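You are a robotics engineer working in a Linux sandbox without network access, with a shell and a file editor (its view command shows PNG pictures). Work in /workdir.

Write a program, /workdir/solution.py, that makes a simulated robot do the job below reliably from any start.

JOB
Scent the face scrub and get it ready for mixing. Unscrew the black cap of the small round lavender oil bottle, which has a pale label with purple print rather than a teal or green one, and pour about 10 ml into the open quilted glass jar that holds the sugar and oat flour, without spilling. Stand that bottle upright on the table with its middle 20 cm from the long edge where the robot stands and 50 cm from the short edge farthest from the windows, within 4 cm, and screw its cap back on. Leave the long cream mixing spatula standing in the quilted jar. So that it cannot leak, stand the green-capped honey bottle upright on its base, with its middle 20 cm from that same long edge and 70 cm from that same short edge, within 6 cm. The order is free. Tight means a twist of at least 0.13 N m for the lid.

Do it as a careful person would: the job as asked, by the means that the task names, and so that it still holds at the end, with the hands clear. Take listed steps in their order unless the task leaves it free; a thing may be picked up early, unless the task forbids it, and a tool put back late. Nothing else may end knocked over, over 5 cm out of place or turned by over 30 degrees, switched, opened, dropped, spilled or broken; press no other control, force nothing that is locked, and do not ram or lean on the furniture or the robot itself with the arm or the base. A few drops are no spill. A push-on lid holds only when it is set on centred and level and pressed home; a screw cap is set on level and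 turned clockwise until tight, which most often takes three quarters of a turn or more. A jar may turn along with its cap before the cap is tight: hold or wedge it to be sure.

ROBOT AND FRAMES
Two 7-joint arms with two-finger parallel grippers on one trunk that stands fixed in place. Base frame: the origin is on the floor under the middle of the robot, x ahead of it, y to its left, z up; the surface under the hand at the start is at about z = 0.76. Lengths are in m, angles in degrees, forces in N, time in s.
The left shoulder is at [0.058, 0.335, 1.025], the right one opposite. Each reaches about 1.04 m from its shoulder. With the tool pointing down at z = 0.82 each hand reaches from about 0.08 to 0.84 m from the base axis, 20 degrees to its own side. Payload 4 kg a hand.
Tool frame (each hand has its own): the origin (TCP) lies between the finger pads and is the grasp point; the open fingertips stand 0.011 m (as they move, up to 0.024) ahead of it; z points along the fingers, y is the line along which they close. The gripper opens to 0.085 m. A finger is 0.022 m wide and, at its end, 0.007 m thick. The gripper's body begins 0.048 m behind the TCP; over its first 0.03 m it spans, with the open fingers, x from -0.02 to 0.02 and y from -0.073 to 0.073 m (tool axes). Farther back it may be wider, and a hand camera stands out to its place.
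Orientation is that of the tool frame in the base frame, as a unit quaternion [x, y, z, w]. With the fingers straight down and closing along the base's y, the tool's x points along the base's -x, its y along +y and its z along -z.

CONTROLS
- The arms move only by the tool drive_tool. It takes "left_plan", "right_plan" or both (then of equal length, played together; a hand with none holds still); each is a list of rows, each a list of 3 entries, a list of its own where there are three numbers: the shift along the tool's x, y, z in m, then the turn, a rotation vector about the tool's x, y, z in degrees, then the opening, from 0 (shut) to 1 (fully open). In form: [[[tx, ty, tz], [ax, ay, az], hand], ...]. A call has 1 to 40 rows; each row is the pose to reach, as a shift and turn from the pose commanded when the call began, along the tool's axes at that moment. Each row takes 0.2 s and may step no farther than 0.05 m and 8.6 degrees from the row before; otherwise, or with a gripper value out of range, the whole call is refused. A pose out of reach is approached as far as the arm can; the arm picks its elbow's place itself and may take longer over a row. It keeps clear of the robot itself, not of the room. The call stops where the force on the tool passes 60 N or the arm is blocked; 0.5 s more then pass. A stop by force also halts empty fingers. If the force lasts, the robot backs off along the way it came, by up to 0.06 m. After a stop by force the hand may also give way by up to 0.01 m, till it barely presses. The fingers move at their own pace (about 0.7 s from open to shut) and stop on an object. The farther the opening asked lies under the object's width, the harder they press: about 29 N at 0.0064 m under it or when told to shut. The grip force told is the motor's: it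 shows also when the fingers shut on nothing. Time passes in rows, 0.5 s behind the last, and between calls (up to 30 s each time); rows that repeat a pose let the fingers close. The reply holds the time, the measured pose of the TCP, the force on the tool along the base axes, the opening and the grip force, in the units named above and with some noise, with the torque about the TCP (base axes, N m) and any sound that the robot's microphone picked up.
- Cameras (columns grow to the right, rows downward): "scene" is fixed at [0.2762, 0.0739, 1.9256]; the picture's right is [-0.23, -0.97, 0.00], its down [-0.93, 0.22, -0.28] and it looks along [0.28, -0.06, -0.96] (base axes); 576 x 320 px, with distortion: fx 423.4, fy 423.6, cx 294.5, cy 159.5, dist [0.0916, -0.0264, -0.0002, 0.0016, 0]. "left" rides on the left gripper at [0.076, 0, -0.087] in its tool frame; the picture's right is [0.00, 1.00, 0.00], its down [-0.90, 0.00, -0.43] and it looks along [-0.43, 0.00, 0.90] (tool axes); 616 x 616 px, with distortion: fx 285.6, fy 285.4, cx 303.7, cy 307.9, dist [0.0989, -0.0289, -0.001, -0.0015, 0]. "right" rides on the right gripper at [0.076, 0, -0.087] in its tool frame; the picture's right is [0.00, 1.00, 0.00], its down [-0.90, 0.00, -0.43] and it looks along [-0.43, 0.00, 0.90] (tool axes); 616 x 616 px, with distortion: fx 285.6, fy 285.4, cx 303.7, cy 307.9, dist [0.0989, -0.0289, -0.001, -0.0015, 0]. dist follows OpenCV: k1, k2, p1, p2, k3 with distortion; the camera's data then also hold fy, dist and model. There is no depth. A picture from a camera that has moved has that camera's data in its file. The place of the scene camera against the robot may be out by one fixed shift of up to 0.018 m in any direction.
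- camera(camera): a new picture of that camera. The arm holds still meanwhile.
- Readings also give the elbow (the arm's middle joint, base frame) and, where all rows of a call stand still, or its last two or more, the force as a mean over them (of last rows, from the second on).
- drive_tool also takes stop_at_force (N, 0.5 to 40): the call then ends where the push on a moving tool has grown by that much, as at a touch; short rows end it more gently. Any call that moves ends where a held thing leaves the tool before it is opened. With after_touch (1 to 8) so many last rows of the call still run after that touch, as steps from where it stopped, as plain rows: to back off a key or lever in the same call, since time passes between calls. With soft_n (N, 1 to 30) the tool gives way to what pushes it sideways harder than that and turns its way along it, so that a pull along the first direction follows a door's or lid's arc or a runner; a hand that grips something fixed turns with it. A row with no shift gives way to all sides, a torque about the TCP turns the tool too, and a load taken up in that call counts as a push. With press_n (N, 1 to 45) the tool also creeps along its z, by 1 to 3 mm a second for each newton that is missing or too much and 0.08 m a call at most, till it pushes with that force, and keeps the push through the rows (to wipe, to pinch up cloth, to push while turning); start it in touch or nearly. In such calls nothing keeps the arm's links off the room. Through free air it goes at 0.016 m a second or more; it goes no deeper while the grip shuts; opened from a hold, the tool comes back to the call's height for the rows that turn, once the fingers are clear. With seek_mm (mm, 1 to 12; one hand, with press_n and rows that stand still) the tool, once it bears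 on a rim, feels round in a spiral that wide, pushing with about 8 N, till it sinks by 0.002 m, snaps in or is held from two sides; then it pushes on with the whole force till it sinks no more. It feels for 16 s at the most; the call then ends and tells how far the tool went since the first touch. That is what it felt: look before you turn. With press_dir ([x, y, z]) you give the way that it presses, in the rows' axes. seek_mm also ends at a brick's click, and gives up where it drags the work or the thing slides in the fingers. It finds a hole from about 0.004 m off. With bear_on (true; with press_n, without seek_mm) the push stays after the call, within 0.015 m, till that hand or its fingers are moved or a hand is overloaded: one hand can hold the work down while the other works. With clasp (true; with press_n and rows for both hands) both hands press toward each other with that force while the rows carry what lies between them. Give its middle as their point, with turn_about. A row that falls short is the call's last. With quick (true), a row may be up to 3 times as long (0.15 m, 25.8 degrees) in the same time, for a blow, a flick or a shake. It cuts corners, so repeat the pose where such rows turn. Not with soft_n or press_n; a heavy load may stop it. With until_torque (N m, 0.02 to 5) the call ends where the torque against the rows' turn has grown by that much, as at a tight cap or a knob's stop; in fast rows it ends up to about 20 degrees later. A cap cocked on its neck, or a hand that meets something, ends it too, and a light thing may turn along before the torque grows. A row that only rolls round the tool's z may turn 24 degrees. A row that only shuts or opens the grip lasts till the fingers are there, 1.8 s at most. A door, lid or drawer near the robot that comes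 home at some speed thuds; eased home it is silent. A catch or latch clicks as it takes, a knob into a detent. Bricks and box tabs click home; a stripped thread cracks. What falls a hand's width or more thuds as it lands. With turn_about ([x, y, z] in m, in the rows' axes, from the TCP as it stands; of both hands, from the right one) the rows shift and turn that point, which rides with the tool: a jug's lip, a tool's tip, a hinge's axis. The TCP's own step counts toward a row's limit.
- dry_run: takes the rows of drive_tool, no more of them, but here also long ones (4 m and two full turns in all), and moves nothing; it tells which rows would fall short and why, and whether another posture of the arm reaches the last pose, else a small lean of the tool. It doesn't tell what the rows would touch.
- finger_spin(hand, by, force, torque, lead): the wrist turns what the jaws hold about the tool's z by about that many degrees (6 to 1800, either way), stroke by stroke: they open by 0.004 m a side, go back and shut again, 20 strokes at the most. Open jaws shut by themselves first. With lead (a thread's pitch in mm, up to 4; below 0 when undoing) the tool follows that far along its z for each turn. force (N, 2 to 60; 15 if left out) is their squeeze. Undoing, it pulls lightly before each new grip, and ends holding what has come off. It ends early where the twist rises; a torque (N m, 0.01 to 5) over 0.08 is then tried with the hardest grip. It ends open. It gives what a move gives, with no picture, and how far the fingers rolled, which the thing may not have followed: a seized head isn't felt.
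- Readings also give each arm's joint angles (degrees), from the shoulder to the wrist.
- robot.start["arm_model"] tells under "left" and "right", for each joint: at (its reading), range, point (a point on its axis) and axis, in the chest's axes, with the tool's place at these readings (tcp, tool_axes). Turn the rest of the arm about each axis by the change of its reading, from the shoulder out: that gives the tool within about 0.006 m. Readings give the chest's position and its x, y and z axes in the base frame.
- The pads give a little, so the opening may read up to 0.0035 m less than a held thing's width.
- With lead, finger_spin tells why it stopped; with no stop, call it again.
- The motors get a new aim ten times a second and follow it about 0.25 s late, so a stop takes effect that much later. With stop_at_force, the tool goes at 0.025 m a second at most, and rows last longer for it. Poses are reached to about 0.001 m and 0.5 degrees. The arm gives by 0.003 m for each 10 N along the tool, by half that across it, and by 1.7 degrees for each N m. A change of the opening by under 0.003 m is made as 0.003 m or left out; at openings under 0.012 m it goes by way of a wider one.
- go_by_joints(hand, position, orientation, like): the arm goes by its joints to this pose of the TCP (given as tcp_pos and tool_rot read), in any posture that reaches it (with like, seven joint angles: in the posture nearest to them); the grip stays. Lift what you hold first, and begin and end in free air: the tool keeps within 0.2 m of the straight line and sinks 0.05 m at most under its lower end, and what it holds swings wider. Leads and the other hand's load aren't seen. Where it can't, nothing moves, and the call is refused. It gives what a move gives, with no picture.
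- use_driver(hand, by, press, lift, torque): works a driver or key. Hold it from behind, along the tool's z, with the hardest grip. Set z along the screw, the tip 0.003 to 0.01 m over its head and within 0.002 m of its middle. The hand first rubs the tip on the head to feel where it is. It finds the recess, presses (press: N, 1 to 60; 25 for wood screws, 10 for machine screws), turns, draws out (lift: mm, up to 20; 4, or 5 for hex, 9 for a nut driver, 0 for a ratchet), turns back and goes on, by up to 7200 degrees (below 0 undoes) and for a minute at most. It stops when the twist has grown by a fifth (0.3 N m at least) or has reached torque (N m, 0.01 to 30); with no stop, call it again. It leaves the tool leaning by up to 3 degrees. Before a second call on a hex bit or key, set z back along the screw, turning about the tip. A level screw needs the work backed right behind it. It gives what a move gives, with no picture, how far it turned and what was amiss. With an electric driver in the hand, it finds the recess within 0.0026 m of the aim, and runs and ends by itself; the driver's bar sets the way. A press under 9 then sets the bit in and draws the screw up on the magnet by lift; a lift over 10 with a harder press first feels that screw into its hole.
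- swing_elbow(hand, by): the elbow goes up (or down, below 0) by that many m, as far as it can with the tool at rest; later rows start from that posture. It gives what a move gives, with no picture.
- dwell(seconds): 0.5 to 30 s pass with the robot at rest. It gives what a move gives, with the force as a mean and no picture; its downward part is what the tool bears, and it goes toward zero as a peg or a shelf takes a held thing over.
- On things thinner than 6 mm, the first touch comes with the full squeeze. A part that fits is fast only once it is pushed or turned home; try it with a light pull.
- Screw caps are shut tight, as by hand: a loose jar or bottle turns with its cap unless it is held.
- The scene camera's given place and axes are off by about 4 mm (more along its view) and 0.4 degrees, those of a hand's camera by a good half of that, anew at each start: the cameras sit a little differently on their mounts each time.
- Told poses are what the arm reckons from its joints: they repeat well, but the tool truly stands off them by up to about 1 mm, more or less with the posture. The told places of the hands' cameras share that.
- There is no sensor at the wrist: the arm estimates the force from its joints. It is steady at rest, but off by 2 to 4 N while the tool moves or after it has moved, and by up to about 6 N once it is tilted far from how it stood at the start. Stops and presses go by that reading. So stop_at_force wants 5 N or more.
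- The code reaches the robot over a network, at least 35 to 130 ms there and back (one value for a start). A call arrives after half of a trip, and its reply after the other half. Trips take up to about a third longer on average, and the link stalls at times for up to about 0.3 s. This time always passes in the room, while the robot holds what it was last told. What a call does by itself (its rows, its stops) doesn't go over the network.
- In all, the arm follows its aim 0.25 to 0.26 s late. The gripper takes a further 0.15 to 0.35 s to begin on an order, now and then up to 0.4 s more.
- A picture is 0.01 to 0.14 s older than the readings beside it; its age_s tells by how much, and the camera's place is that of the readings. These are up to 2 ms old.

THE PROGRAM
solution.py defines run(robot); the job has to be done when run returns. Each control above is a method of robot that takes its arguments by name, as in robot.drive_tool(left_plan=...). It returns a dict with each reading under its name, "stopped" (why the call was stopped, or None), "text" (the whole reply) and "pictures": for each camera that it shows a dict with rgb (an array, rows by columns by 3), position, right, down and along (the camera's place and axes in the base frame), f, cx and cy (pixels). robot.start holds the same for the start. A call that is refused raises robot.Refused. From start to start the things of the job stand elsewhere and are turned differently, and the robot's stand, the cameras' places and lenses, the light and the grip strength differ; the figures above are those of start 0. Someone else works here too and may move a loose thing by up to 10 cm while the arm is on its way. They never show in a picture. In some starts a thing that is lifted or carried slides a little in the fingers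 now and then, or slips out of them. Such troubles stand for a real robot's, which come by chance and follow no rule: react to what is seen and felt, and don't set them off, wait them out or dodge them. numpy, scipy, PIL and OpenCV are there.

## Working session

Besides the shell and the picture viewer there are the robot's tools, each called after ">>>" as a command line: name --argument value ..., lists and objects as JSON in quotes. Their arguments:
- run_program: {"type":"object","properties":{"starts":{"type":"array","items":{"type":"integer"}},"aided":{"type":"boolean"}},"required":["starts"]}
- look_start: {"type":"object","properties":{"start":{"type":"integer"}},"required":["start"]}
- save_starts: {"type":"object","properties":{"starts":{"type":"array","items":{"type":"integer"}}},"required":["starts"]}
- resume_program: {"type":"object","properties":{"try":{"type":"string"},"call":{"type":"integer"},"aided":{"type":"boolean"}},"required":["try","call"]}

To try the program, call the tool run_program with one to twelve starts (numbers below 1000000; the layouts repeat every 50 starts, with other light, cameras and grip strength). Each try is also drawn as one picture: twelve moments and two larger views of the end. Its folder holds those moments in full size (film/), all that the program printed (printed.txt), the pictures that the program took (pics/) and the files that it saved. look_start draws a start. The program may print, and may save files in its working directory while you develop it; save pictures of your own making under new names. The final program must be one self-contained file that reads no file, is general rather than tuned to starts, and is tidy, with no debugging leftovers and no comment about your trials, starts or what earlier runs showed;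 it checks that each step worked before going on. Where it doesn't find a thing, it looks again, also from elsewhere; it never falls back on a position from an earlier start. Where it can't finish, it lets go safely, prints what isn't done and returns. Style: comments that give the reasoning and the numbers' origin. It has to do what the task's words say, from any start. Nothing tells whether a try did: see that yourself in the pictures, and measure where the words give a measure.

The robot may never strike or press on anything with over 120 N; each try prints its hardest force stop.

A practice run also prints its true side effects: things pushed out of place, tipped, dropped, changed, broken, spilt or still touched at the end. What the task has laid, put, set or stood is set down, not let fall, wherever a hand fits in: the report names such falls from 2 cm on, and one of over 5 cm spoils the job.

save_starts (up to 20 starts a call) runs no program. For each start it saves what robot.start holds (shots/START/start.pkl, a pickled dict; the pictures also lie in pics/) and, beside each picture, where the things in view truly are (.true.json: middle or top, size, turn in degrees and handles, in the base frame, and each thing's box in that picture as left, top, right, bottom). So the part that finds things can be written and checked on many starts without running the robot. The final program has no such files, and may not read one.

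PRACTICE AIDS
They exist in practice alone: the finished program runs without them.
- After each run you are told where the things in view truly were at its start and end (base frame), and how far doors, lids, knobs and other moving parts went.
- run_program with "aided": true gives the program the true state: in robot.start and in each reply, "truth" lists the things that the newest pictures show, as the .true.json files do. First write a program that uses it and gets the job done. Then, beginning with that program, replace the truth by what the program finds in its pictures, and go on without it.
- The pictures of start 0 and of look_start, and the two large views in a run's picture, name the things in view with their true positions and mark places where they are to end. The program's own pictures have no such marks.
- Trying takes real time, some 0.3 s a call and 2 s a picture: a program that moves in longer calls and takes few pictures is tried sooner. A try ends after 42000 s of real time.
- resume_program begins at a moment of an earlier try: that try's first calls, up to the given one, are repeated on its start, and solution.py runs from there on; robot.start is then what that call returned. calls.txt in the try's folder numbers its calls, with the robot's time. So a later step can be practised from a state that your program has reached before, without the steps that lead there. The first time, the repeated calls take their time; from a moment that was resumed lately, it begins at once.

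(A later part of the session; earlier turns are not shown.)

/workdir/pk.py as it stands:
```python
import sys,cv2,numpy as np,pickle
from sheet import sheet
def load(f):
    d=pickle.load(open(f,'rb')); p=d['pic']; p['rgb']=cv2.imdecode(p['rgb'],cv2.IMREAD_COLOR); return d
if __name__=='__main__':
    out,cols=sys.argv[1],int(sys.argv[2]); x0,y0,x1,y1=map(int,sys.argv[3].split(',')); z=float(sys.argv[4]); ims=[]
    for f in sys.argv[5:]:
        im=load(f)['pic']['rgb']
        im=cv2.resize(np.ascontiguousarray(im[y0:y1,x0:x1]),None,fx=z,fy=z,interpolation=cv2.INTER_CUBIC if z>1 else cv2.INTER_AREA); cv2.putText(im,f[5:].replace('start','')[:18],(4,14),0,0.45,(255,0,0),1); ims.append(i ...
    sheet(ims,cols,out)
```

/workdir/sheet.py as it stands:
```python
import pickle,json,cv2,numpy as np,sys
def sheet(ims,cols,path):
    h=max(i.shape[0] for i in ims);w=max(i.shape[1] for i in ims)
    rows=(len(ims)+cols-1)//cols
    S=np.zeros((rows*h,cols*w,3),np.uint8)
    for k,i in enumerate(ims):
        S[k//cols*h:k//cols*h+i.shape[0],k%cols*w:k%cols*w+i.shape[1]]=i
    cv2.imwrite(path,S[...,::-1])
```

>>> run_program --starts '[100,101,102,103,104,105,106,107,108,109]' --aided true

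```text
start 100: the program ran to its end; ended at 76 s after 37 calls; force stops 0; side effects: lavender oil tipped; lavender oil/cap was dropped, not set down; lavender oil was dropped, not set down; picture: runs/026_start100/film.png
truly, at the start (base frame, m): lavender oil bottle middle [0.785, 0.265, 0.8], turned -80.0 degrees; quilted glass jar middle [0.611, -0.207, 0.811], turned 60.0 degrees; white table top [0.75, -0.05, 0.76], turned -90.0 degrees; mixing spatula middle [0.607, -0.317, 0.762], turned -173.0 degrees; honey bottle middle [0.766, -0.009, 0.788], turned -66.0 degrees; vanilla cap middle [0.71, 0.195, 0.858], turned -78.0 degrees
truly, at the end (base frame, m): lavender oil bottle middle [0.736, 0.303, 0.776], turned -132.0 degrees; quilted glass jar middle [0.611, -0.207, 0.811], turned 60.0 degrees; white table top [0.75, -0.05, 0.76], turned -90.0 degrees; mixing spatula middle [0.607, -0.317, 0.762], turned -173.0 degrees; honey bottle middle [0.766, -0.009, 0.788], turned -66.0 degrees; lid middle [0.665, 0.575, 0.834], turned -70.0 degrees; gift jar lid middle [0.705, 0.45, 0.811], turned -90.0 degrees; eucalyptus oil bottle middle [0.665, 0.575, 0.8], turned -70.0 degrees; small gift jar middle [0.705, 0.45, 0.788], turned -90.0 degrees; lid middle [0.75, 0.335, 0.834], turned -105.0 degrees; vanilla cap middle [0.71, 0.195, 0.858], turned -78.0 degrees; lid middle [0.711, 0.326, 0.776], turned -132.0 degrees
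truly, parts that move: honey flip lid turns from 0 (shut) to 165 (open) degrees: 0 at the start, 0 to 0 on the way, 0 at the end
Trying to stand the lavender bottle at its place: the oil slipped out of the fingers.
Trying to stand the lavender bottle at its place: no hand can take the oil at [0.77 0.28 0.78].
Trying to stand the lavender bottle at its place: no hand can take the oil at [0.77 0.28 0.78].
Trying to stand the lavender bottle at its place: no hand can take the oil at [0.77 0.28 0.78].
Trying to stand the lavender bottle at its place: no hand can take the oil at [0.77 0.28 0.78].
Not done: stand the lavender bottle at its place.

start 101: the program ran to its end; ended at 133 s after 76 calls; force stops 0; side effects: none; picture: runs/026_start101/film.png
truly, at the start (base frame, m): lavender oil bottle middle [0.785, 0.365, 0.8], turned -80.0 degrees; quilted glass jar middle [0.94, 0.091, 0.811], turned 142.0 degrees; white table top [0.75, 0.05, 0.76], turned -90.0 degrees; mixing spatula middle [0.58, -0.157, 0.762], turned 87.0 degrees; honey bottle middle [0.766, 0.091, 0.788], turned -66.0 degrees; vanilla cap middle [0.71, 0.295, 0.858], turned -78.0 degrees
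truly, at the end (base frame, m): lavender oil bottle middle [0.551, 0.245, 0.8], turned -90.0 degrees; quilted glass jar middle [0.94, 0.091, 0.811], turned 142.0 degrees; white table top [0.75, 0.05, 0.76], turned -90.0 degrees; mixing spatula middle [0.58, -0.157, 0.762], turned 87.0 degrees; honey bottle middle [0.766, 0.091, 0.788], turned -66.0 degrees; lid middle [0.551, 0.245, 0.834], turned -90.0 degrees; vanilla cap middle [0.71, 0.295, 0.858], turned -78.0 degrees; kitchen scale tare button middle [0.639, -0.58, 0.779], slid to -0.0 (shut 0.0, open 0.002); lid middle [0.75, 0.435, 0.834], turned -105.0 degrees; gift jar lid middle [0.705, 0.55, 0.811], turned -90.0 degrees; vanilla extract bottle middle [0.71, 0.295, 0.811], turned -78.0 degrees; lid middle [0.665, 0.675, 0.834], turned -70.0 degrees; small gift jar middle [0.705, 0.55, 0.788], turned -90.0 degrees
truly, parts that move: kitchen scale tare button slides from 0 (shut) to 2 (open) mm: -0 at the start, -0 to -0 on the way, -0 at the end; honey flip lid turns from 0 (shut) to 165 (open) degrees: 0 at the start, 0 to 0 on the way, 0 at the end
Trying to stand the lavender bottle at its place: the oil slipped out of the fingers.
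Trying to stand the lavender bottle at its place: the oil slipped out of the fingers.

start 102: the program ran to its end; ended at 110 s after 59 calls; force stops 0; side effects: none; picture: runs/026_start102/film.png
truly, at the start (base frame, m): lavender oil bottle middle [0.735, 0.315, 0.8], turned -80.0 degrees; quilted glass jar middle [0.872, -0.099, 0.811], turned 82.0 degrees; mixing spatula middle [0.585, -0.169, 0.762], turned 95.0 degrees; honey bottle middle [0.716, 0.041, 0.788], turned -66.0 degrees; vanilla cap middle [0.66, 0.245, 0.858], turned -78.0 degrees; large measuring spoon middle [0.715, -0.142, 0.769], turned 20.0 degrees; vanilla extract bottle middle [0.66, 0.245, 0.811], turned -78.0 degrees
truly, at the end (base frame, m): lavender oil bottle middle [0.503, 0.197, 0.8], turned -156.0 degrees; quilted glass jar middle [0.872, -0.099, 0.811], turned 82.0 degrees; white table top [0.7, 0.0, 0.76], turned -90.0 degrees; mixing spatula middle [0.585, -0.169, 0.762], turned 95.0 degrees; honey bottle middle [0.716, 0.041, 0.788], turned -66.0 degrees; lid middle [0.503, 0.197, 0.834], turned -156.0 degrees; vanilla cap middle [0.66, 0.245, 0.858], turned -78.0 degrees; lid middle [0.7, 0.385, 0.834], turned -105.0 degrees; tea tree oil bottle middle [0.7, 0.385, 0.8], turned -105.0 degrees; kitchen scale tare button middle [0.589, -0.63, 0.779], slid to -0.0 (shut 0.0, open 0.002); vanilla extract bottle middle [0.66, 0.245, 0.811], turned -78.0 degrees; small measuring spoon middle [0.691, -0.399, 0.765], turned -2.0 degrees; kitchen scale middle [0.675, -0.575, 0.769], turned -90.0 degrees; medium measuring spoon middle [0.709, -0.35, 0.766], turned 7.0 degrees
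truly, parts that move: honey flip lid turns from 0 (shut) to 165 (open) degrees: 0 at the start, 0 to 0 on the way, 0 at the end; kitchen scale tare button slides from 0 (shut) to 2 (open) mm: -0 at the start, -0 to -0 on the way, -0 at the end
Trying to stand the lavender bottle at its place: the oil slipped out of the fingers.

start 103: the program ran to its end; ended at 79 s after 40 calls; force stops 0; side effects: none; picture: runs/026_start103/film.png
truly, at the start (base frame, m): lavender oil bottle middle [0.735, 0.315, 0.8], turned -80.0 degrees; quilted glass jar middle [0.918, -0.058, 0.811], turned 26.0 degrees; mixing spatula middle [0.482, -0.22, 0.762], turned 73.0 degrees; honey bottle middle [0.716, 0.041, 0.788], turned -66.0 degrees; vanilla cap middle [0.66, 0.245, 0.858], turned -78.0 degrees; large measuring spoon middle [0.715, -0.142, 0.769], turned 20.0 degrees
truly, at the end (base frame, m): lavender oil bottle middle [0.496, 0.201, 0.8], turned -77.0 degrees; quilted glass jar middle [0.918, -0.058, 0.811], turned 26.0 degrees; white table top [0.7, 0.0, 0.76], turned -90.0 degrees; mixing spatula middle [0.482, -0.22, 0.762], turned 73.0 degrees; honey bottle middle [0.716, 0.041, 0.788], turned -66.0 degrees; lid middle [0.496, 0.201, 0.834], turned -77.0 degrees; gift jar lid middle [0.655, 0.5, 0.811], turned -90.0 degrees; vanilla cap middle [0.66, 0.245, 0.858], turned -78.0 degrees; lid middle [0.7, 0.385, 0.834], turned -105.0 degrees; tea tree oil bottle middle [0.7, 0.385, 0.8], turned -105.0 degrees; kitchen scale tare button middle [0.589, -0.63, 0.779], slid to -0.0 (shut 0.0, open 0.002); vanilla extract bottle middle [0.66, 0.245, 0.811], turned -78.0 degrees; small measuring spoon middle [0.691, -0.399, 0.765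], turned -2.0 degrees; kitchen scale middle [0.675, -0.575, 0.769], turned -90.0 degrees
truly, parts that move: honey flip lid turns from 0 (shut) to 165 (open) degrees: 0 at the start, 0 to 0 on the way, 0 at the end; kitchen scale tare button slides from 0 (shut) to 2 (open) mm: -0 at the start, -0 to -0 on the way, -0 at the end
Trying to stand the lavender bottle at its place: the oil slipped out of the fingers.

start 104: the program ran to its end; ended at 152 s after 79 calls; force stops 0; side effects: none; picture: runs/026_start104/film.png
truly, at the start (base frame, m): lavender oil bottle middle [0.735, 0.315, 0.8], turned -80.0 degrees; quilted glass jar middle [0.895, -0.016, 0.811], turned 180.0 degrees; mixing spatula middle [0.53, -0.178, 0.762], turned 110.0 degrees; honey bottle middle [0.716, 0.041, 0.788], turned -66.0 degrees; large measuring spoon middle [0.715, -0.142, 0.769], turned 20.0 degrees; lid middle [0.615, 0.625, 0.834], turned -70.0 degrees
truly, at the end (base frame, m): lavender oil bottle middle [0.735, 0.315, 0.8], turned -80.0 degrees; quilted glass jar middle [0.895, -0.016, 0.811], turned 180.0 degrees; white table top [0.7, 0.0, 0.76], turned -90.0 degrees; mixing spatula middle [0.53, -0.178, 0.762], turned 110.0 degrees; honey bottle middle [0.505, -0.001, 0.849], turned 2.0 degrees; gift jar lid middle [0.655, 0.5, 0.811], turned -90.0 degrees; vanilla cap middle [0.66, 0.245, 0.858], turned -78.0 degrees; lid middle [0.7, 0.385, 0.834], turned -105.0 degrees; lid middle [0.615, 0.625, 0.834], turned -70.0 degrees; small gift jar middle [0.655, 0.5, 0.788], turned -90.0 degrees; tea tree oil bottle middle [0.7, 0.385, 0.8], turned -105.0 degrees; kitchen scale tare button middle [0.589, -0.63, 0.779], slid to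 -0.0 (shut 0.0, open 0.002); eucalyptus oil bottle middle [0.615, 0.625, 0.8], turned -70.0 degrees; vanilla extract bottle middle [0.66, 0.245, 0.811], turned -78.0 degrees; lid middle [0.735, 0.315, 0.834], turned -80.0 degrees; small measuring spoon middle [0.691, -0.399, 0.765], turned -2.0 degrees
truly, parts that move: honey flip lid turns from 0 (shut) to 165 (open) degrees: 0 at the start, 0 to 0 on the way, -0 at the end; kitchen scale tare button slides from 0 (shut) to 2 (open) mm: -0 at the start, -0 to -0 on the way, -0 at the end
Trying to stand the honey bottle at its place: the honey slipped out of the fingers.

start 105: the program ran to its end; ended at 78 s after 42 calls; force stops 0; side effects: none; picture: runs/026_start105/film.png
truly, at the start (base frame, m): lavender oil bottle middle [0.785, 0.365, 0.8], turned -80.0 degrees; quilted glass jar middle [0.944, -0.022, 0.811], turned 40.0 degrees; mixing spatula middle [0.638, -0.091, 0.762], turned -103.0 degrees; honey bottle middle [0.766, 0.091, 0.788], turned -66.0 degrees; vanilla cap middle [0.71, 0.295, 0.858], turned -78.0 degrees
truly, at the end (base frame, m): lavender oil bottle middle [0.785, 0.365, 0.8], turned -80.0 degrees; quilted glass jar middle [0.944, -0.022, 0.811], turned 40.0 degrees; white table top [0.75, 0.05, 0.76], turned -90.0 degrees; mixing spatula middle [0.638, -0.091, 0.762], turned -103.0 degrees; honey bottle middle [0.544, 0.056, 0.788], turned -86.0 degrees; honey cap middle [0.629, 0.062, 0.788], turned -86.0 degrees; honey flip lid middle [0.642, 0.063, 0.789], turned to 0.0 degrees (shut 0.0, open 165.0); metal screw band middle [0.735, 0.198, 0.768], turned -60.0 degrees; flat metal lid middle [0.735, 0.198, 0.761], turned -76.0 degrees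; large measuring spoon middle [0.765, -0.092, 0.769], turned 20.0 degrees; vanilla cap middle [0.71, 0.295, 0.858], turned -78.0 degrees; vanilla extract bottle middle [0.71, 0.295, 0.811], turned -78.0 degrees; lid middle [0.785, 0.365, 0.834], turned -80.0 degrees; medium measuring spoon middle [0.759, -0.3, 0.766], turned 7.0 degrees; lid middle [0.75, 0.435, 0.834], turned -105.0 degrees; gift jar lid middle [0.705, 0.55, 0.811], turned -90.0 degrees
truly, parts that move: kitchen scale tare button slides from 0 (shut) to 2 (open) mm: -0 at the start, -0 to -0 on the way, -0 at the end; honey flip lid turns from 0 (shut) to 165 (open) degrees: 0 at the start, 0 to 0 on the way, 0 at the end
Trying to stand the honey bottle at its place: the honey slipped out of the fingers.
Trying to stand the honey bottle at its place: the right hand has no clear way to [ 0.42 -0.42  1.1 ].
Trying to stand the honey bottle at its place: the right hand has no clear way to [ 0.42 -0.42  1.1 ].
Trying to stand the honey bottle at its place: the right hand has no clear way to [ 0.42 -0.42  1.1 ].
Trying to stand the honey bottle at its place: the right hand has no clear way to [ 0.42 -0.42  1.1 ].
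Trying to stand the lavender bottle at its place: the right hand has no clear way to [ 0.42 -0.42  1.1 ].
Stopping: the right hand has no clear way to [ 0.42 -0.42  1.1 ].
Not done: stand the honey bottle at its place.

start 106: the program ran to its end; ended at 139 s after 78 calls; force stops 0; side effects: none; picture: runs/026_start106/film.png
truly, at the start (base frame, m): lavender oil bottle middle [0.735, 0.315, 0.8], turned -80.0 degrees; quilted glass jar middle [0.858, -0.116, 0.811], turned -134.0 degrees; mixing spatula middle [0.581, -0.247, 0.762], turned 107.0 degrees; honey bottle middle [0.716, 0.041, 0.788], turned -66.0 degrees; vanilla cap middle [0.66, 0.245, 0.858], turned -78.0 degrees; large measuring spoon middle [0.715, -0.142, 0.769], turned 20.0 degrees
truly, at the end (base frame, m): lavender oil bottle middle [0.735, 0.315, 0.8], turned -80.0 degrees; quilted glass jar middle [0.858, -0.116, 0.811], turned -134.0 degrees; white table top [0.7, 0.0, 0.76], turned -90.0 degrees; mixing spatula middle [0.581, -0.247, 0.762], turned 107.0 degrees; honey bottle middle [0.5, 0.002, 0.849], turned 2.0 degrees; gift jar lid middle [0.655, 0.5, 0.811], turned -90.0 degrees; vanilla cap middle [0.66, 0.245, 0.858], turned -78.0 degrees; lid middle [0.7, 0.385, 0.834], turned -105.0 degrees; lid middle [0.615, 0.625, 0.834], turned -70.0 degrees; small gift jar middle [0.655, 0.5, 0.788], turned -90.0 degrees; tea tree oil bottle middle [0.7, 0.385, 0.8], turned -105.0 degrees; eucalyptus oil bottle middle [0.615, 0.625, 0.8], turned -70.0 degrees; kitchen scale tare button middle [0.589, -0.63, 0.779], slid to -0.0 (shut 0.0, open 0.002); vanilla extract bottle middle [0.66, 0.245, 0.811], turned -78.0 degrees; lid middle [0.735, 0.315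, 0.834], turned -80.0 degrees; small measuring spoon middle [0.691, -0.399, 0.765], turned -2.0 degrees
truly, parts that move: honey flip lid turns from 0 (shut) to 165 (open) degrees: 0 at the start, 0 to 0 on the way, -0 at the end; kitchen scale tare button slides from 0 (shut) to 2 (open) mm: -0 at the start, -0 to -0 on the way, -0 at the end
Trying to stand the honey bottle at its place: the honey slipped out of the fingers.

start 107: the program ran to its end; ended at 108 s after 62 calls; force stops 0; side effects: none; picture: runs/026_start107/film.png
truly, at the start (base frame, m): lavender oil bottle middle [0.685, 0.265, 0.8], turned -80.0 degrees; quilted glass jar middle [0.834, -0.019, 0.811], turned 37.0 degrees; white table top [0.65, -0.05, 0.76], turned -90.0 degrees; mixing spatula middle [0.508, -0.346, 0.762], turned -127.0 degrees; honey bottle middle [0.666, -0.009, 0.788], turned -66.0 degrees; vanilla cap middle [0.61, 0.195, 0.858], turned -78.0 degrees; vanilla extract bottle middle [0.61, 0.195, 0.811], turned -78.0 degrees; lid middle [0.65, 0.335, 0.834], turned -105.0 degrees; lid middle [0.685, 0.265, 0.834], turned -80.0 degrees; tea tree oil bottle middle [0.65, 0.335, 0.8], turned -105.0 degrees; gift jar lid middle [0.605, 0.45, 0.811], turned -90.0 degrees; metal screw band middle [0.635, 0.098, 0.768], turned -60.0 degrees; flat metal lid middle [0.635, 0.098, 0.761], turned -76.0 degrees
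truly, at the end (base frame, m): lavender oil bottle middle [0.685, 0.265, 0.8], turned -80.0 degrees; quilted glass jar middle [0.834, -0.019, 0.811], turned 37.0 degrees; white table top [0.65, -0.05, 0.76], turned -90.0 degrees; honey bottle middle [0.666, -0.009, 0.788], turned -66.0 degrees; lid middle [0.565, 0.575, 0.834], turned -70.0 degrees; gift jar lid middle [0.605, 0.45, 0.811], turned -90.0 degrees; lid middle [0.65, 0.335, 0.834], turned -105.0 degrees; small gift jar middle [0.605, 0.45, 0.788], turned -90.0 degrees; eucalyptus oil bottle middle [0.565, 0.575, 0.8], turned -70.0 degrees; vanilla cap middle [0.61, 0.195, 0.858], turned -78.0 degrees; tea tree oil bottle middle [0.65, 0.335, 0.8], turned -105.0 degrees; small measuring spoon middle [0.641, -0.449, 0.765], turned -2.0 degrees; lid middle [0.685, 0.265, 0.834], turned -80.0 degrees; gift jar lid middle [0.68, 0.565, 0.811], turned -50.0 degrees; medium measuring spoon middle [0.659, -0.4, 0.766], turned 7.0 degrees; vanilla extract bottle middle [0.61, 0.195, 0.811], turned -78.0 degrees
truly, parts that move: honey flip lid turns from 0 (shut) to 165 (open) degrees: 0 at the start, 0 to 0 on the way, 0 at the end

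start 108: the program ran to its end; ended at 241 s after 131 calls; force stops 0; side effects: none; picture: runs/026_start108/film.png
truly, at the start (base frame, m): lavender oil bottle middle [0.785, 0.365, 0.8], turned -80.0 degrees; quilted glass jar middle [0.982, 0.108, 0.811], turned -16.0 degrees; white table top [0.75, 0.05, 0.76], turned -90.0 degrees; mixing spatula middle [0.539, -0.36, 0.762], turned -39.0 degrees; honey bottle middle [0.766, 0.091, 0.788], turned -66.0 degrees
truly, at the end (base frame, m): lavender oil bottle middle [0.785, 0.365, 0.8], turned -80.0 degrees; quilted glass jar middle [0.982, 0.108, 0.811], turned -16.0 degrees; white table top [0.75, 0.05, 0.76], turned -90.0 degrees; mixing spatula middle [0.984, 0.107, 0.856], turned -148.0 degrees; honey bottle middle [0.766, 0.091, 0.788], turned -66.0 degrees; vanilla cap middle [0.71, 0.295, 0.858], turned -78.0 degrees; kitchen scale tare button middle [0.639, -0.58, 0.779], slid to -0.0 (shut 0.0, open 0.002); lid middle [0.75, 0.435, 0.834], turned -105.0 degrees; gift jar lid middle [0.705, 0.55, 0.811], turned -90.0 degrees; vanilla extract bottle middle [0.71, 0.295, 0.811], turned -78.0 degrees; lid middle [0.665, 0.675, 0.834], turned -70.0 degrees; small gift jar middle [0.705, 0.55, 0.788], turned -90.0 degrees; tea tree oil bottle middle [0.75, 0.435, 0.8], turned -105.0 degrees
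truly, parts that move: kitchen scale tare button slides from 0 (shut) to 2 (open) mm: -0 at the start, -0 to -0 on the way, -0 at the end; honey flip lid turns from 0 (shut) to 165 (open) degrees: 0 at the start, 0 to 0 on the way, 0 at the end
Trying to stand the spatula in the jar: the spatula could not be brought over the jar where that stands now.
Trying to stand the spatula in the jar: the spatula slipped out of the fingers.
Trying to stand the spatula in the jar: the spatula slipped out of the fingers.

start 109: the program ran to its end; ended at 173 s after 93 calls; force stops 0; side effects: none; picture: runs/026_start109/film.png
truly, at the start (base frame, m): lavender oil bottle middle [0.735, 0.315, 0.8], turned -80.0 degrees; quilted glass jar middle [0.519, -0.153, 0.811], turned -110.0 degrees; mixing spatula middle [0.548, -0.311, 0.762], turned -70.0 degrees; honey bottle middle [0.716, 0.041, 0.788], turned -66.0 degrees
truly, at the end (base frame, m): lavender oil bottle middle [0.735, 0.315, 0.8], turned -80.0 degrees; quilted glass jar middle [0.519, -0.153, 0.811], turned -110.0 degrees; white table top [0.7, 0.0, 0.76], turned -90.0 degrees; mixing spatula middle [0.525, -0.152, 0.856], turned 163.0 degrees; honey bottle middle [0.716, 0.041, 0.788], turned -66.0 degrees; gift jar lid middle [0.655, 0.5, 0.811], turned -90.0 degrees; vanilla cap middle [0.66, 0.245, 0.858], turned -78.0 degrees; lid middle [0.7, 0.385, 0.834], turned -105.0 degrees; small gift jar middle [0.655, 0.5, 0.788], turned -90.0 degrees; tea tree oil bottle middle [0.7, 0.385, 0.8], turned -105.0 degrees; kitchen scale tare button middle [0.589, -0.63, 0.779], slid to -0.0 (shut 0.0, open 0.002); vanilla extract bottle middle [0.66, 0.245, 0.811], turned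 -78.0 degrees; lid middle [0.735, 0.315, 0.834], turned -80.0 degrees; small measuring spoon middle [0.691, -0.399, 0.765], turned -2.0 degrees; kitchen scale middle [0.675, -0.575, 0.769], turned -90.0 degrees; medium measuring spoon middle [0.709, -0.35, 0.766], turned 7.0 degrees
truly, parts that move: kitchen scale tare button slides from 0 (shut) to 2 (open) mm: -0 at the start, -0 to -0 on the way, -0 at the end; honey flip lid turns from 0 (shut) to 165 (open) degrees: 0 at the start, 0 to 0 on the way, 0 at the end
Trying to stand the spatula in the jar: the spatula slipped out of the fingers.
Trying to stand the spatula in the jar: the spatula slipped out of the fingers.
```

```bash
cd /workdir && N=20 python dev/rep.py 026 | grep -v "Trying.*no clear way\|Trying.*no hand" | cut -c1-170; tail -22 runs/026_start105/log.txt | grep "^#" | cut -c1-170 | tail -7
```

```text
026_start100 ml spin
      #20 >> DRILL drop
      #21 heard: thud
      #24 held oil [-74, -44, 142] +90° w0.0000
      #25 >> Trying to stand the lavender bottle at its place: the oil slipped out of the fingers.
      #37 >> Not done: stand the lavender bottle at its place.
026_start101 ml spin
      #21 stopped in row 5 (left hand): the held thing left the tool; the commanded pose is now the measured one
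      #23 held oil [-25, -2, 91] +0° w0.0000
      #24 >> Trying to stand the lavender bottle at its place: the oil slipped out of the fingers.
      #39 >> DRILL drop
      #43 held oil [-19, 1, 70] +0° w0.0000
      #44 >> Trying to stand the lavender bottle at its place: the oil slipped out of the fingers.
026_start102 ml spin
      #20 >> DRILL drop
      #21 heard: thud
      #24 held oil [19, 76, 156] +90° w0.0000
      #25 >> Trying to stand the lavender bottle at its place: the oil slipped out of the fingers.
026_start103 ml spin
      #23 >> DRILL drop
      #27 held oil [-4, -2, 68] +0° w0.0000
      #28 >> Trying to stand the lavender bottle at its place: the oil slipped out of the fingers.
026_start104 ml spin
      #23 >> DRILL drop
      #27 held honey [13, -3, 50] +1° w0.0000
      #28 >> Trying to stand the honey bottle at its place: the honey slipped out of the fingers.
026_start105 ml spin
      #37 >> DRILL drop
      #40 stopped in row 1 (right hand): the held thing left the tool; the commanded pose is now the measured one
      #41 held honey [2, -2, 51] +1° w0.0000
      #42 >> Trying to stand the honey bottle at its place: the honey slipped out of the fingers.
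      #42 >> Stopping: the right hand has no clear way to [ 0.42 -0.42  1.1 ].
      #42 >> Not done: stand the honey bottle at its place.
026_start106 ml spin
      #39 >> DRILL drop
      #40 heard: thud
      #43 held honey [15, -3, 103] +48° w0.0000
      #44 >> Trying to stand the honey bottle at its place: the honey slipped out of the fingers.
026_start107 ml spin
      #25 held spatula [9, 1, 17] +20° w0.0133
      #29 held spatula [9, 0, 17] -20° w0.0133
026_start108 ml spin
      #25 held spatula [-18, 0, -16] +18° w0.0140
      #31 held spatula [-18, 0, -17] -18° w0.0140
      #41 >> Trying to stand the spatula in the jar: the spatula could not be brought over the jar where that stands now.
      #46 held spatula [-2, -1, 4] +33° w0.0140
      #64 held spatula [51, -2, 96] +9° w0.0112
      #65 stopped in row 1 (right hand): the held thing left the tool; the commanded pose is now the measured one
      #67 held spatula [58, -4, 119] +0° w0.0000
      #68 >> Trying to stand the spatula in the jar: the spatula slipped out of the fingers.
      #85 heard: thud | stopped in row 8 (right hand): the held thing left the tool; the commanded pose is now the measured one
      #87 held spatula [40, 20, 159] +0° w0.0000
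      #88 >> Trying to stand the spatula in the jar: the spatula slipped out of the fingers.
026_start109 ml spin
      #25 >> DRILL drop
      #29 held spatula [1, 5, 75] +0° w0.0000
      #30 >> Trying to stand the spatula in the jar: the spatula slipped out of the fingers.
      #45 stopped in row 5 (right hand): the held thing left the tool; the commanded pose is now the measured one
      #47 held spatula [52, -2, 119] +0° w0.0000
      #48 >> Trying to stand the spatula in the jar: the spatula slipped out of the fingers.
      #72 held spatula [6, 1, -1] +0° w0.0133
#36 pic 014_check_hold_r lav[0.785,0.365,0.8] y-80 t0 qui[0.944,-0.022,0.811] y40 t0 mix[0.638,-0.091,0.762] y-103 t0 hon[0.516,0.048,0.819] y-175 t90
#37 t72 drive r move<carry<shift_bottle<work p[0.5352, 0.0484, 0.8228] w0.0732 F[-1.7, -3.2, -2.7] q[33, 68, -2, 35, -8, 95, -29] 
#38 t73 drive r move<carry<shift_bottle<work p[0.5549, 0.0511, 0.8232] w0.0853 F[-0.3, -0.7, 0.1] q[32, 73, -2, 23, -8, 101, -29] 
#39 t74 dwell r carry<shift_bottle<work p[0.5548, 0.0512, 0.8229] w0.0848 F[-0.4, -0.9, 0.5] q[32, 73, -2, 23, -8, 101, -29] 
#40 t76 drive r grip<carry<shift_bottle<work p[0.5589, 0.0546, 0.842] w0.0000 F[-0.8, -2.3, 2.2] q[32, 72, -2, 22, -8, 102, -30] stopped in row 1 (right hand): the held t
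#41 pic 015_check_hold_r lav[0.785,0.365,0.8] y-80 t0 qui[0.944,-0.022,0.811] y40 t0 mix[0.638,-0.091,0.762] y-103 t0 hon[0.544,0.056,0.788] y-86 t90
#42 t78 drive r grip<check_hold<check_hold<carry p[0.5584, 0.0543, 0.8409] w0.0853 F[-1.2, -2.3, 1.5] q[32, 72, -2, 22, -8, 102, -30] 
```

```bash
cd /workdir && for r in 026_start107 024_start3; do grep -o "qui\[[^]]*\] y[-0-9]* t[0-9]* mix\[[^]]*\] y[-0-9]* t[0-9]*" runs/$r/log.txt | tail -1; grep -h "SHOWS\|pinched" runs/$r/log.txt; done; grep "^#\(1[5-9]\|2[0-3]\) " runs/026_start101/log.txt | cut -c1-200; grep "^#\(4[1-9]\|5[0-9]\|6[0-5]\) \|FIND" runs/026_start108/log.txt | sed 's/lav\[[^]]*\] y[-0-9]* t[0-9]* //; s/qui\[[^]]*\] y[-0-9]* t[0-9]* //; s/hon\[.*//' | cut -c1-130 | sed -n 8,36p; python pk.py v/a.png 3 0,0,616,616 0.7 $(ls runs/026_start100/*.pkl | tail -2) $(ls runs/026_start108/*take*.pkl | sed -n 4p)
```

```text
qui[0.834,-0.019,0.811] y37 t0 mix[0.831,-0.022,0.855] y25 t105
    FIT_IN_HAND pinched_looks [62, 0, -26] a[-0.0, -34.9, -0.0] err[-3, 0, 4] t110 0.5s
    FIT_IN_HAND pinched_looks [59, 0, -24] a[-0.0, -35.1, 0.0] err[0, 0, 1] t110 0.5s
    SHOWS_SPATULA_IN True 0.0s
qui[0.918,-0.058,0.811] y26 t0 mix[0.921,-0.057,0.856] y163 t89
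    SHOWS_SPATULA_IN True 0.0s
#15 t36 drive l move<travel<take<shift_bottle p[0.77, 0.364, 0.9045] w0.0473 F[-0.9, 0.6, 1.6] q[0, 52, 6, 53, -6, 61, 3] 
#16 pic 006_take_l lav[0.785,0.365,0.8] y-80 t0 qui[0.94,0.091,0.811] y142 t0 mix[0.58,-0.157,0.762] y87 t0 hon[0.766,0.091,0.788] y-66 t90
#17 t37 drive l move<take<shift_bottle<work p[0.7694, 0.3614, 0.903] w0.0473 F[-1.0, 0.9, 1.8] q[0, 52, 6, 53, -6, 61, 2] 
#18 t40 drive l move<descend<take<shift_bottle p[0.7851, 0.3629, 0.8406] w0.0473 F[1.0, 0.4, 2.1] q[0, 58, 6, 52, -6, 56, 3] 
#19 pic 007_take_l lav[0.785,0.365,0.8] y-80 t0 qui[0.94,0.091,0.811] y142 t0 mix[0.58,-0.157,0.762] y87 t0 hon[0.766,0.091,0.788] y-66 t90
#20 t42 drive l grip<take<shift_bottle<work p[0.7852, 0.363, 0.8413] w0.0232 F[1.0, 0.9, 2.7] q[0, 58, 6, 52, -6, 56, 3] 
#21 t43 drive l move<carry<carry<shift_bottle p[0.7848, 0.3625, 0.9345] w0.0000 F[0.9, 1.9, 2.9] q[-1, 54, 6, 44, -6, 69, 2] stopped in row 5 (left hand): the held thing left the tool; the commanded p
#22 t44 drive l grip<carry<carry<shift_bottle p[0.7848, 0.3624, 0.9348] w0.0000 F[0.7, 2.0, 2.9] q[-1, 54, 6, 44, -6, 69, 2] 
#23 pic 008_check_hold_l lav[0.784,0.364,0.8] y-87 t0 qui[0.94,0.091,0.811] y142 t0 mix[0.58,-0.157,0.762] y87 t0 hon[0.766,0.091,0.788] y-66 t90
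#41 t74 drive l move<travel<try_to_go<go p[0.4187, 0.4197, 1.0985] w0.0853 F[-0.3, -0.2, -0.6] q[-55, -6, -31, 105, -13, 62, 28] 
#42 t83 drive r move<put_back<let_go<work p[0.5098, -0.191, 0.9668] w0.0140 F[-0.2, 1.5, -1.2] q[39, 35, 26, 78, -3, 80, 51] 
#43 t88 drive r move<put_back<let_go<work p[0.4987, -0.3263, 0.8107] w0.0140 F[1.9, 2.7, -1.0] q[17, 32, 12, 118, 12, 20, 123] 
#44 t90 drive r move<set_down<put_back<let_go p[0.4991, -0.3262, 0.7932] w0.0140 F[-0.1, 1.0, -0.7] q[17, 35, 12, 119, 12, 17, 122
#45 t92 drive r move<set_down<put_back<let_go p[0.4991, -0.3261, 0.7932] w0.0140 F[-0.3, 1.0, -0.5] q[17, 35, 12, 119, 12, 17, 122
#46 pic 017_check_hold_r mix[0.547,-0.366,0.789] y-39 t18 
#47 t93 drive r grip<set_down<put_back<let_go p[0.4991, -0.3262, 0.7932] w0.0335 F[-0.3, 1.0, -0.8] q[17, 35, 12, 119, 12, 17, 122
#48 t95 drive r move<set_down<put_back<let_go p[0.4848, -0.3143, 0.8617] w0.0335 F[0.4, 2.2, -2.3] q[18, 24, 11, 118, 13, 29, 121]
#49 t100 drive r move<travel<try_to_go<look_from p[0.3855, -0.3551, 1.0182] w0.0335 F[-0.4, 2.2, -0.9] q[-7, -17, 0, 137, -4, 25, 
#50 pic 018_look_from_r mix[0.551,-0.368,0.762] y-39 t0 
#51 t102 drive r move<travel<try_to_go<go p[0.4199, -0.4199, 1.0988] w0.0335 F[-0.6, 1.8, -2.4] q[-6, -6, 12, 106, -5, 62, 20] 
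#52 t106 drive l move<travel<try_to_go<look_from p[0.4523, -0.2333, 1.0189] w0.0853 F[-2.5, 1.0, -0.2] q[28, 40, -49, 79, 49, 44, 
#53 pic 019_look_from_l mix[0.551,-0.368,0.762] y-39 t0 
    FIND spatula n2 [0.552, -0.37, 0.762] up0 err[1, -2, 0] 0.5s
#54 t112 drive l move<travel<try_to_go<go p[0.4223, 0.4214, 1.0999] w0.0853 F[-1.6, -0.1, -0.4] q[-52, -5, -29, 104, -12, 62, 27] 
#55 t116 drive r move<travel<take<shift_spatula p[0.4979, -0.3254, 0.859] w0.0335 F[1.2, 1.4, -1.9] q[6, 26, -3, 115, 24, 31, 112]
#56 pic 020_take_r mix[0.551,-0.368,0.762] y-39 t0 
    FIND spatula n1 [0.55, -0.367, 0.762] up0 err[-1, 1, 0] 0.1s
#57 t117 drive r move<take<shift_spatula<work p[0.4953, -0.3234, 0.8589] w0.0335 F[1.3, 2.7, -2.0] q[7, 26, -2, 116, 25, 30, 111] 
#58 t120 drive r move<descend<take<shift_spatula p[0.5107, -0.3352, 0.7941] w0.0335 F[-0.2, 1.0, -1.1] q[8, 35, 3, 116, 27, 20, 10
#59 t123 drive r move<descend<take<shift_spatula p[0.5103, -0.3348, 0.785] w0.0335 F[1.7, 1.1, -0.8] q[9, 36, 4, 117, 28, 18, 108]
#60 t124 drive r move<descend<take<shift_spatula p[0.5102, -0.3347, 0.7869] w0.0335 F[0.5, 0.9, -0.6] q[9, 36, 3, 117, 28, 19, 109
#61 pic 021_take_r mix[0.551,-0.368,0.762] y-39 t0 
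#62 t125 drive r grip<take<shift_spatula<work p[0.51, -0.3347, 0.7869] w0.0133 F[0.4, 0.8, -0.9] q[9, 36, 3, 117, 28, 19, 109] 
#63 t127 drive r move<carry<carry<shift_spatula p[0.5111, -0.335, 0.9151] w0.0112 F[0.2, 1.5, -1.8] q[1, 22, -7, 109, 20, 41, 119]
#64 pic 022_check_hold_r mix[0.53,-0.353,0.786] y-39 t9 
#65 t127 drive r move<carry<carry<shift_spatula p[0.5105, -0.3317, 0.916] w0.0000 F[1.3, 2.0, -1.8] q[2, 22, -6, 108, 21, 42, 117]
    FIND spatula n2 [0.528, -0.354, 0.762] up0 err[1, -3, 0] 0.2s
    FIND spatula n1 [0.526, -0.35, 0.762] up0 err[-1, 1, 0] 0.1s
```

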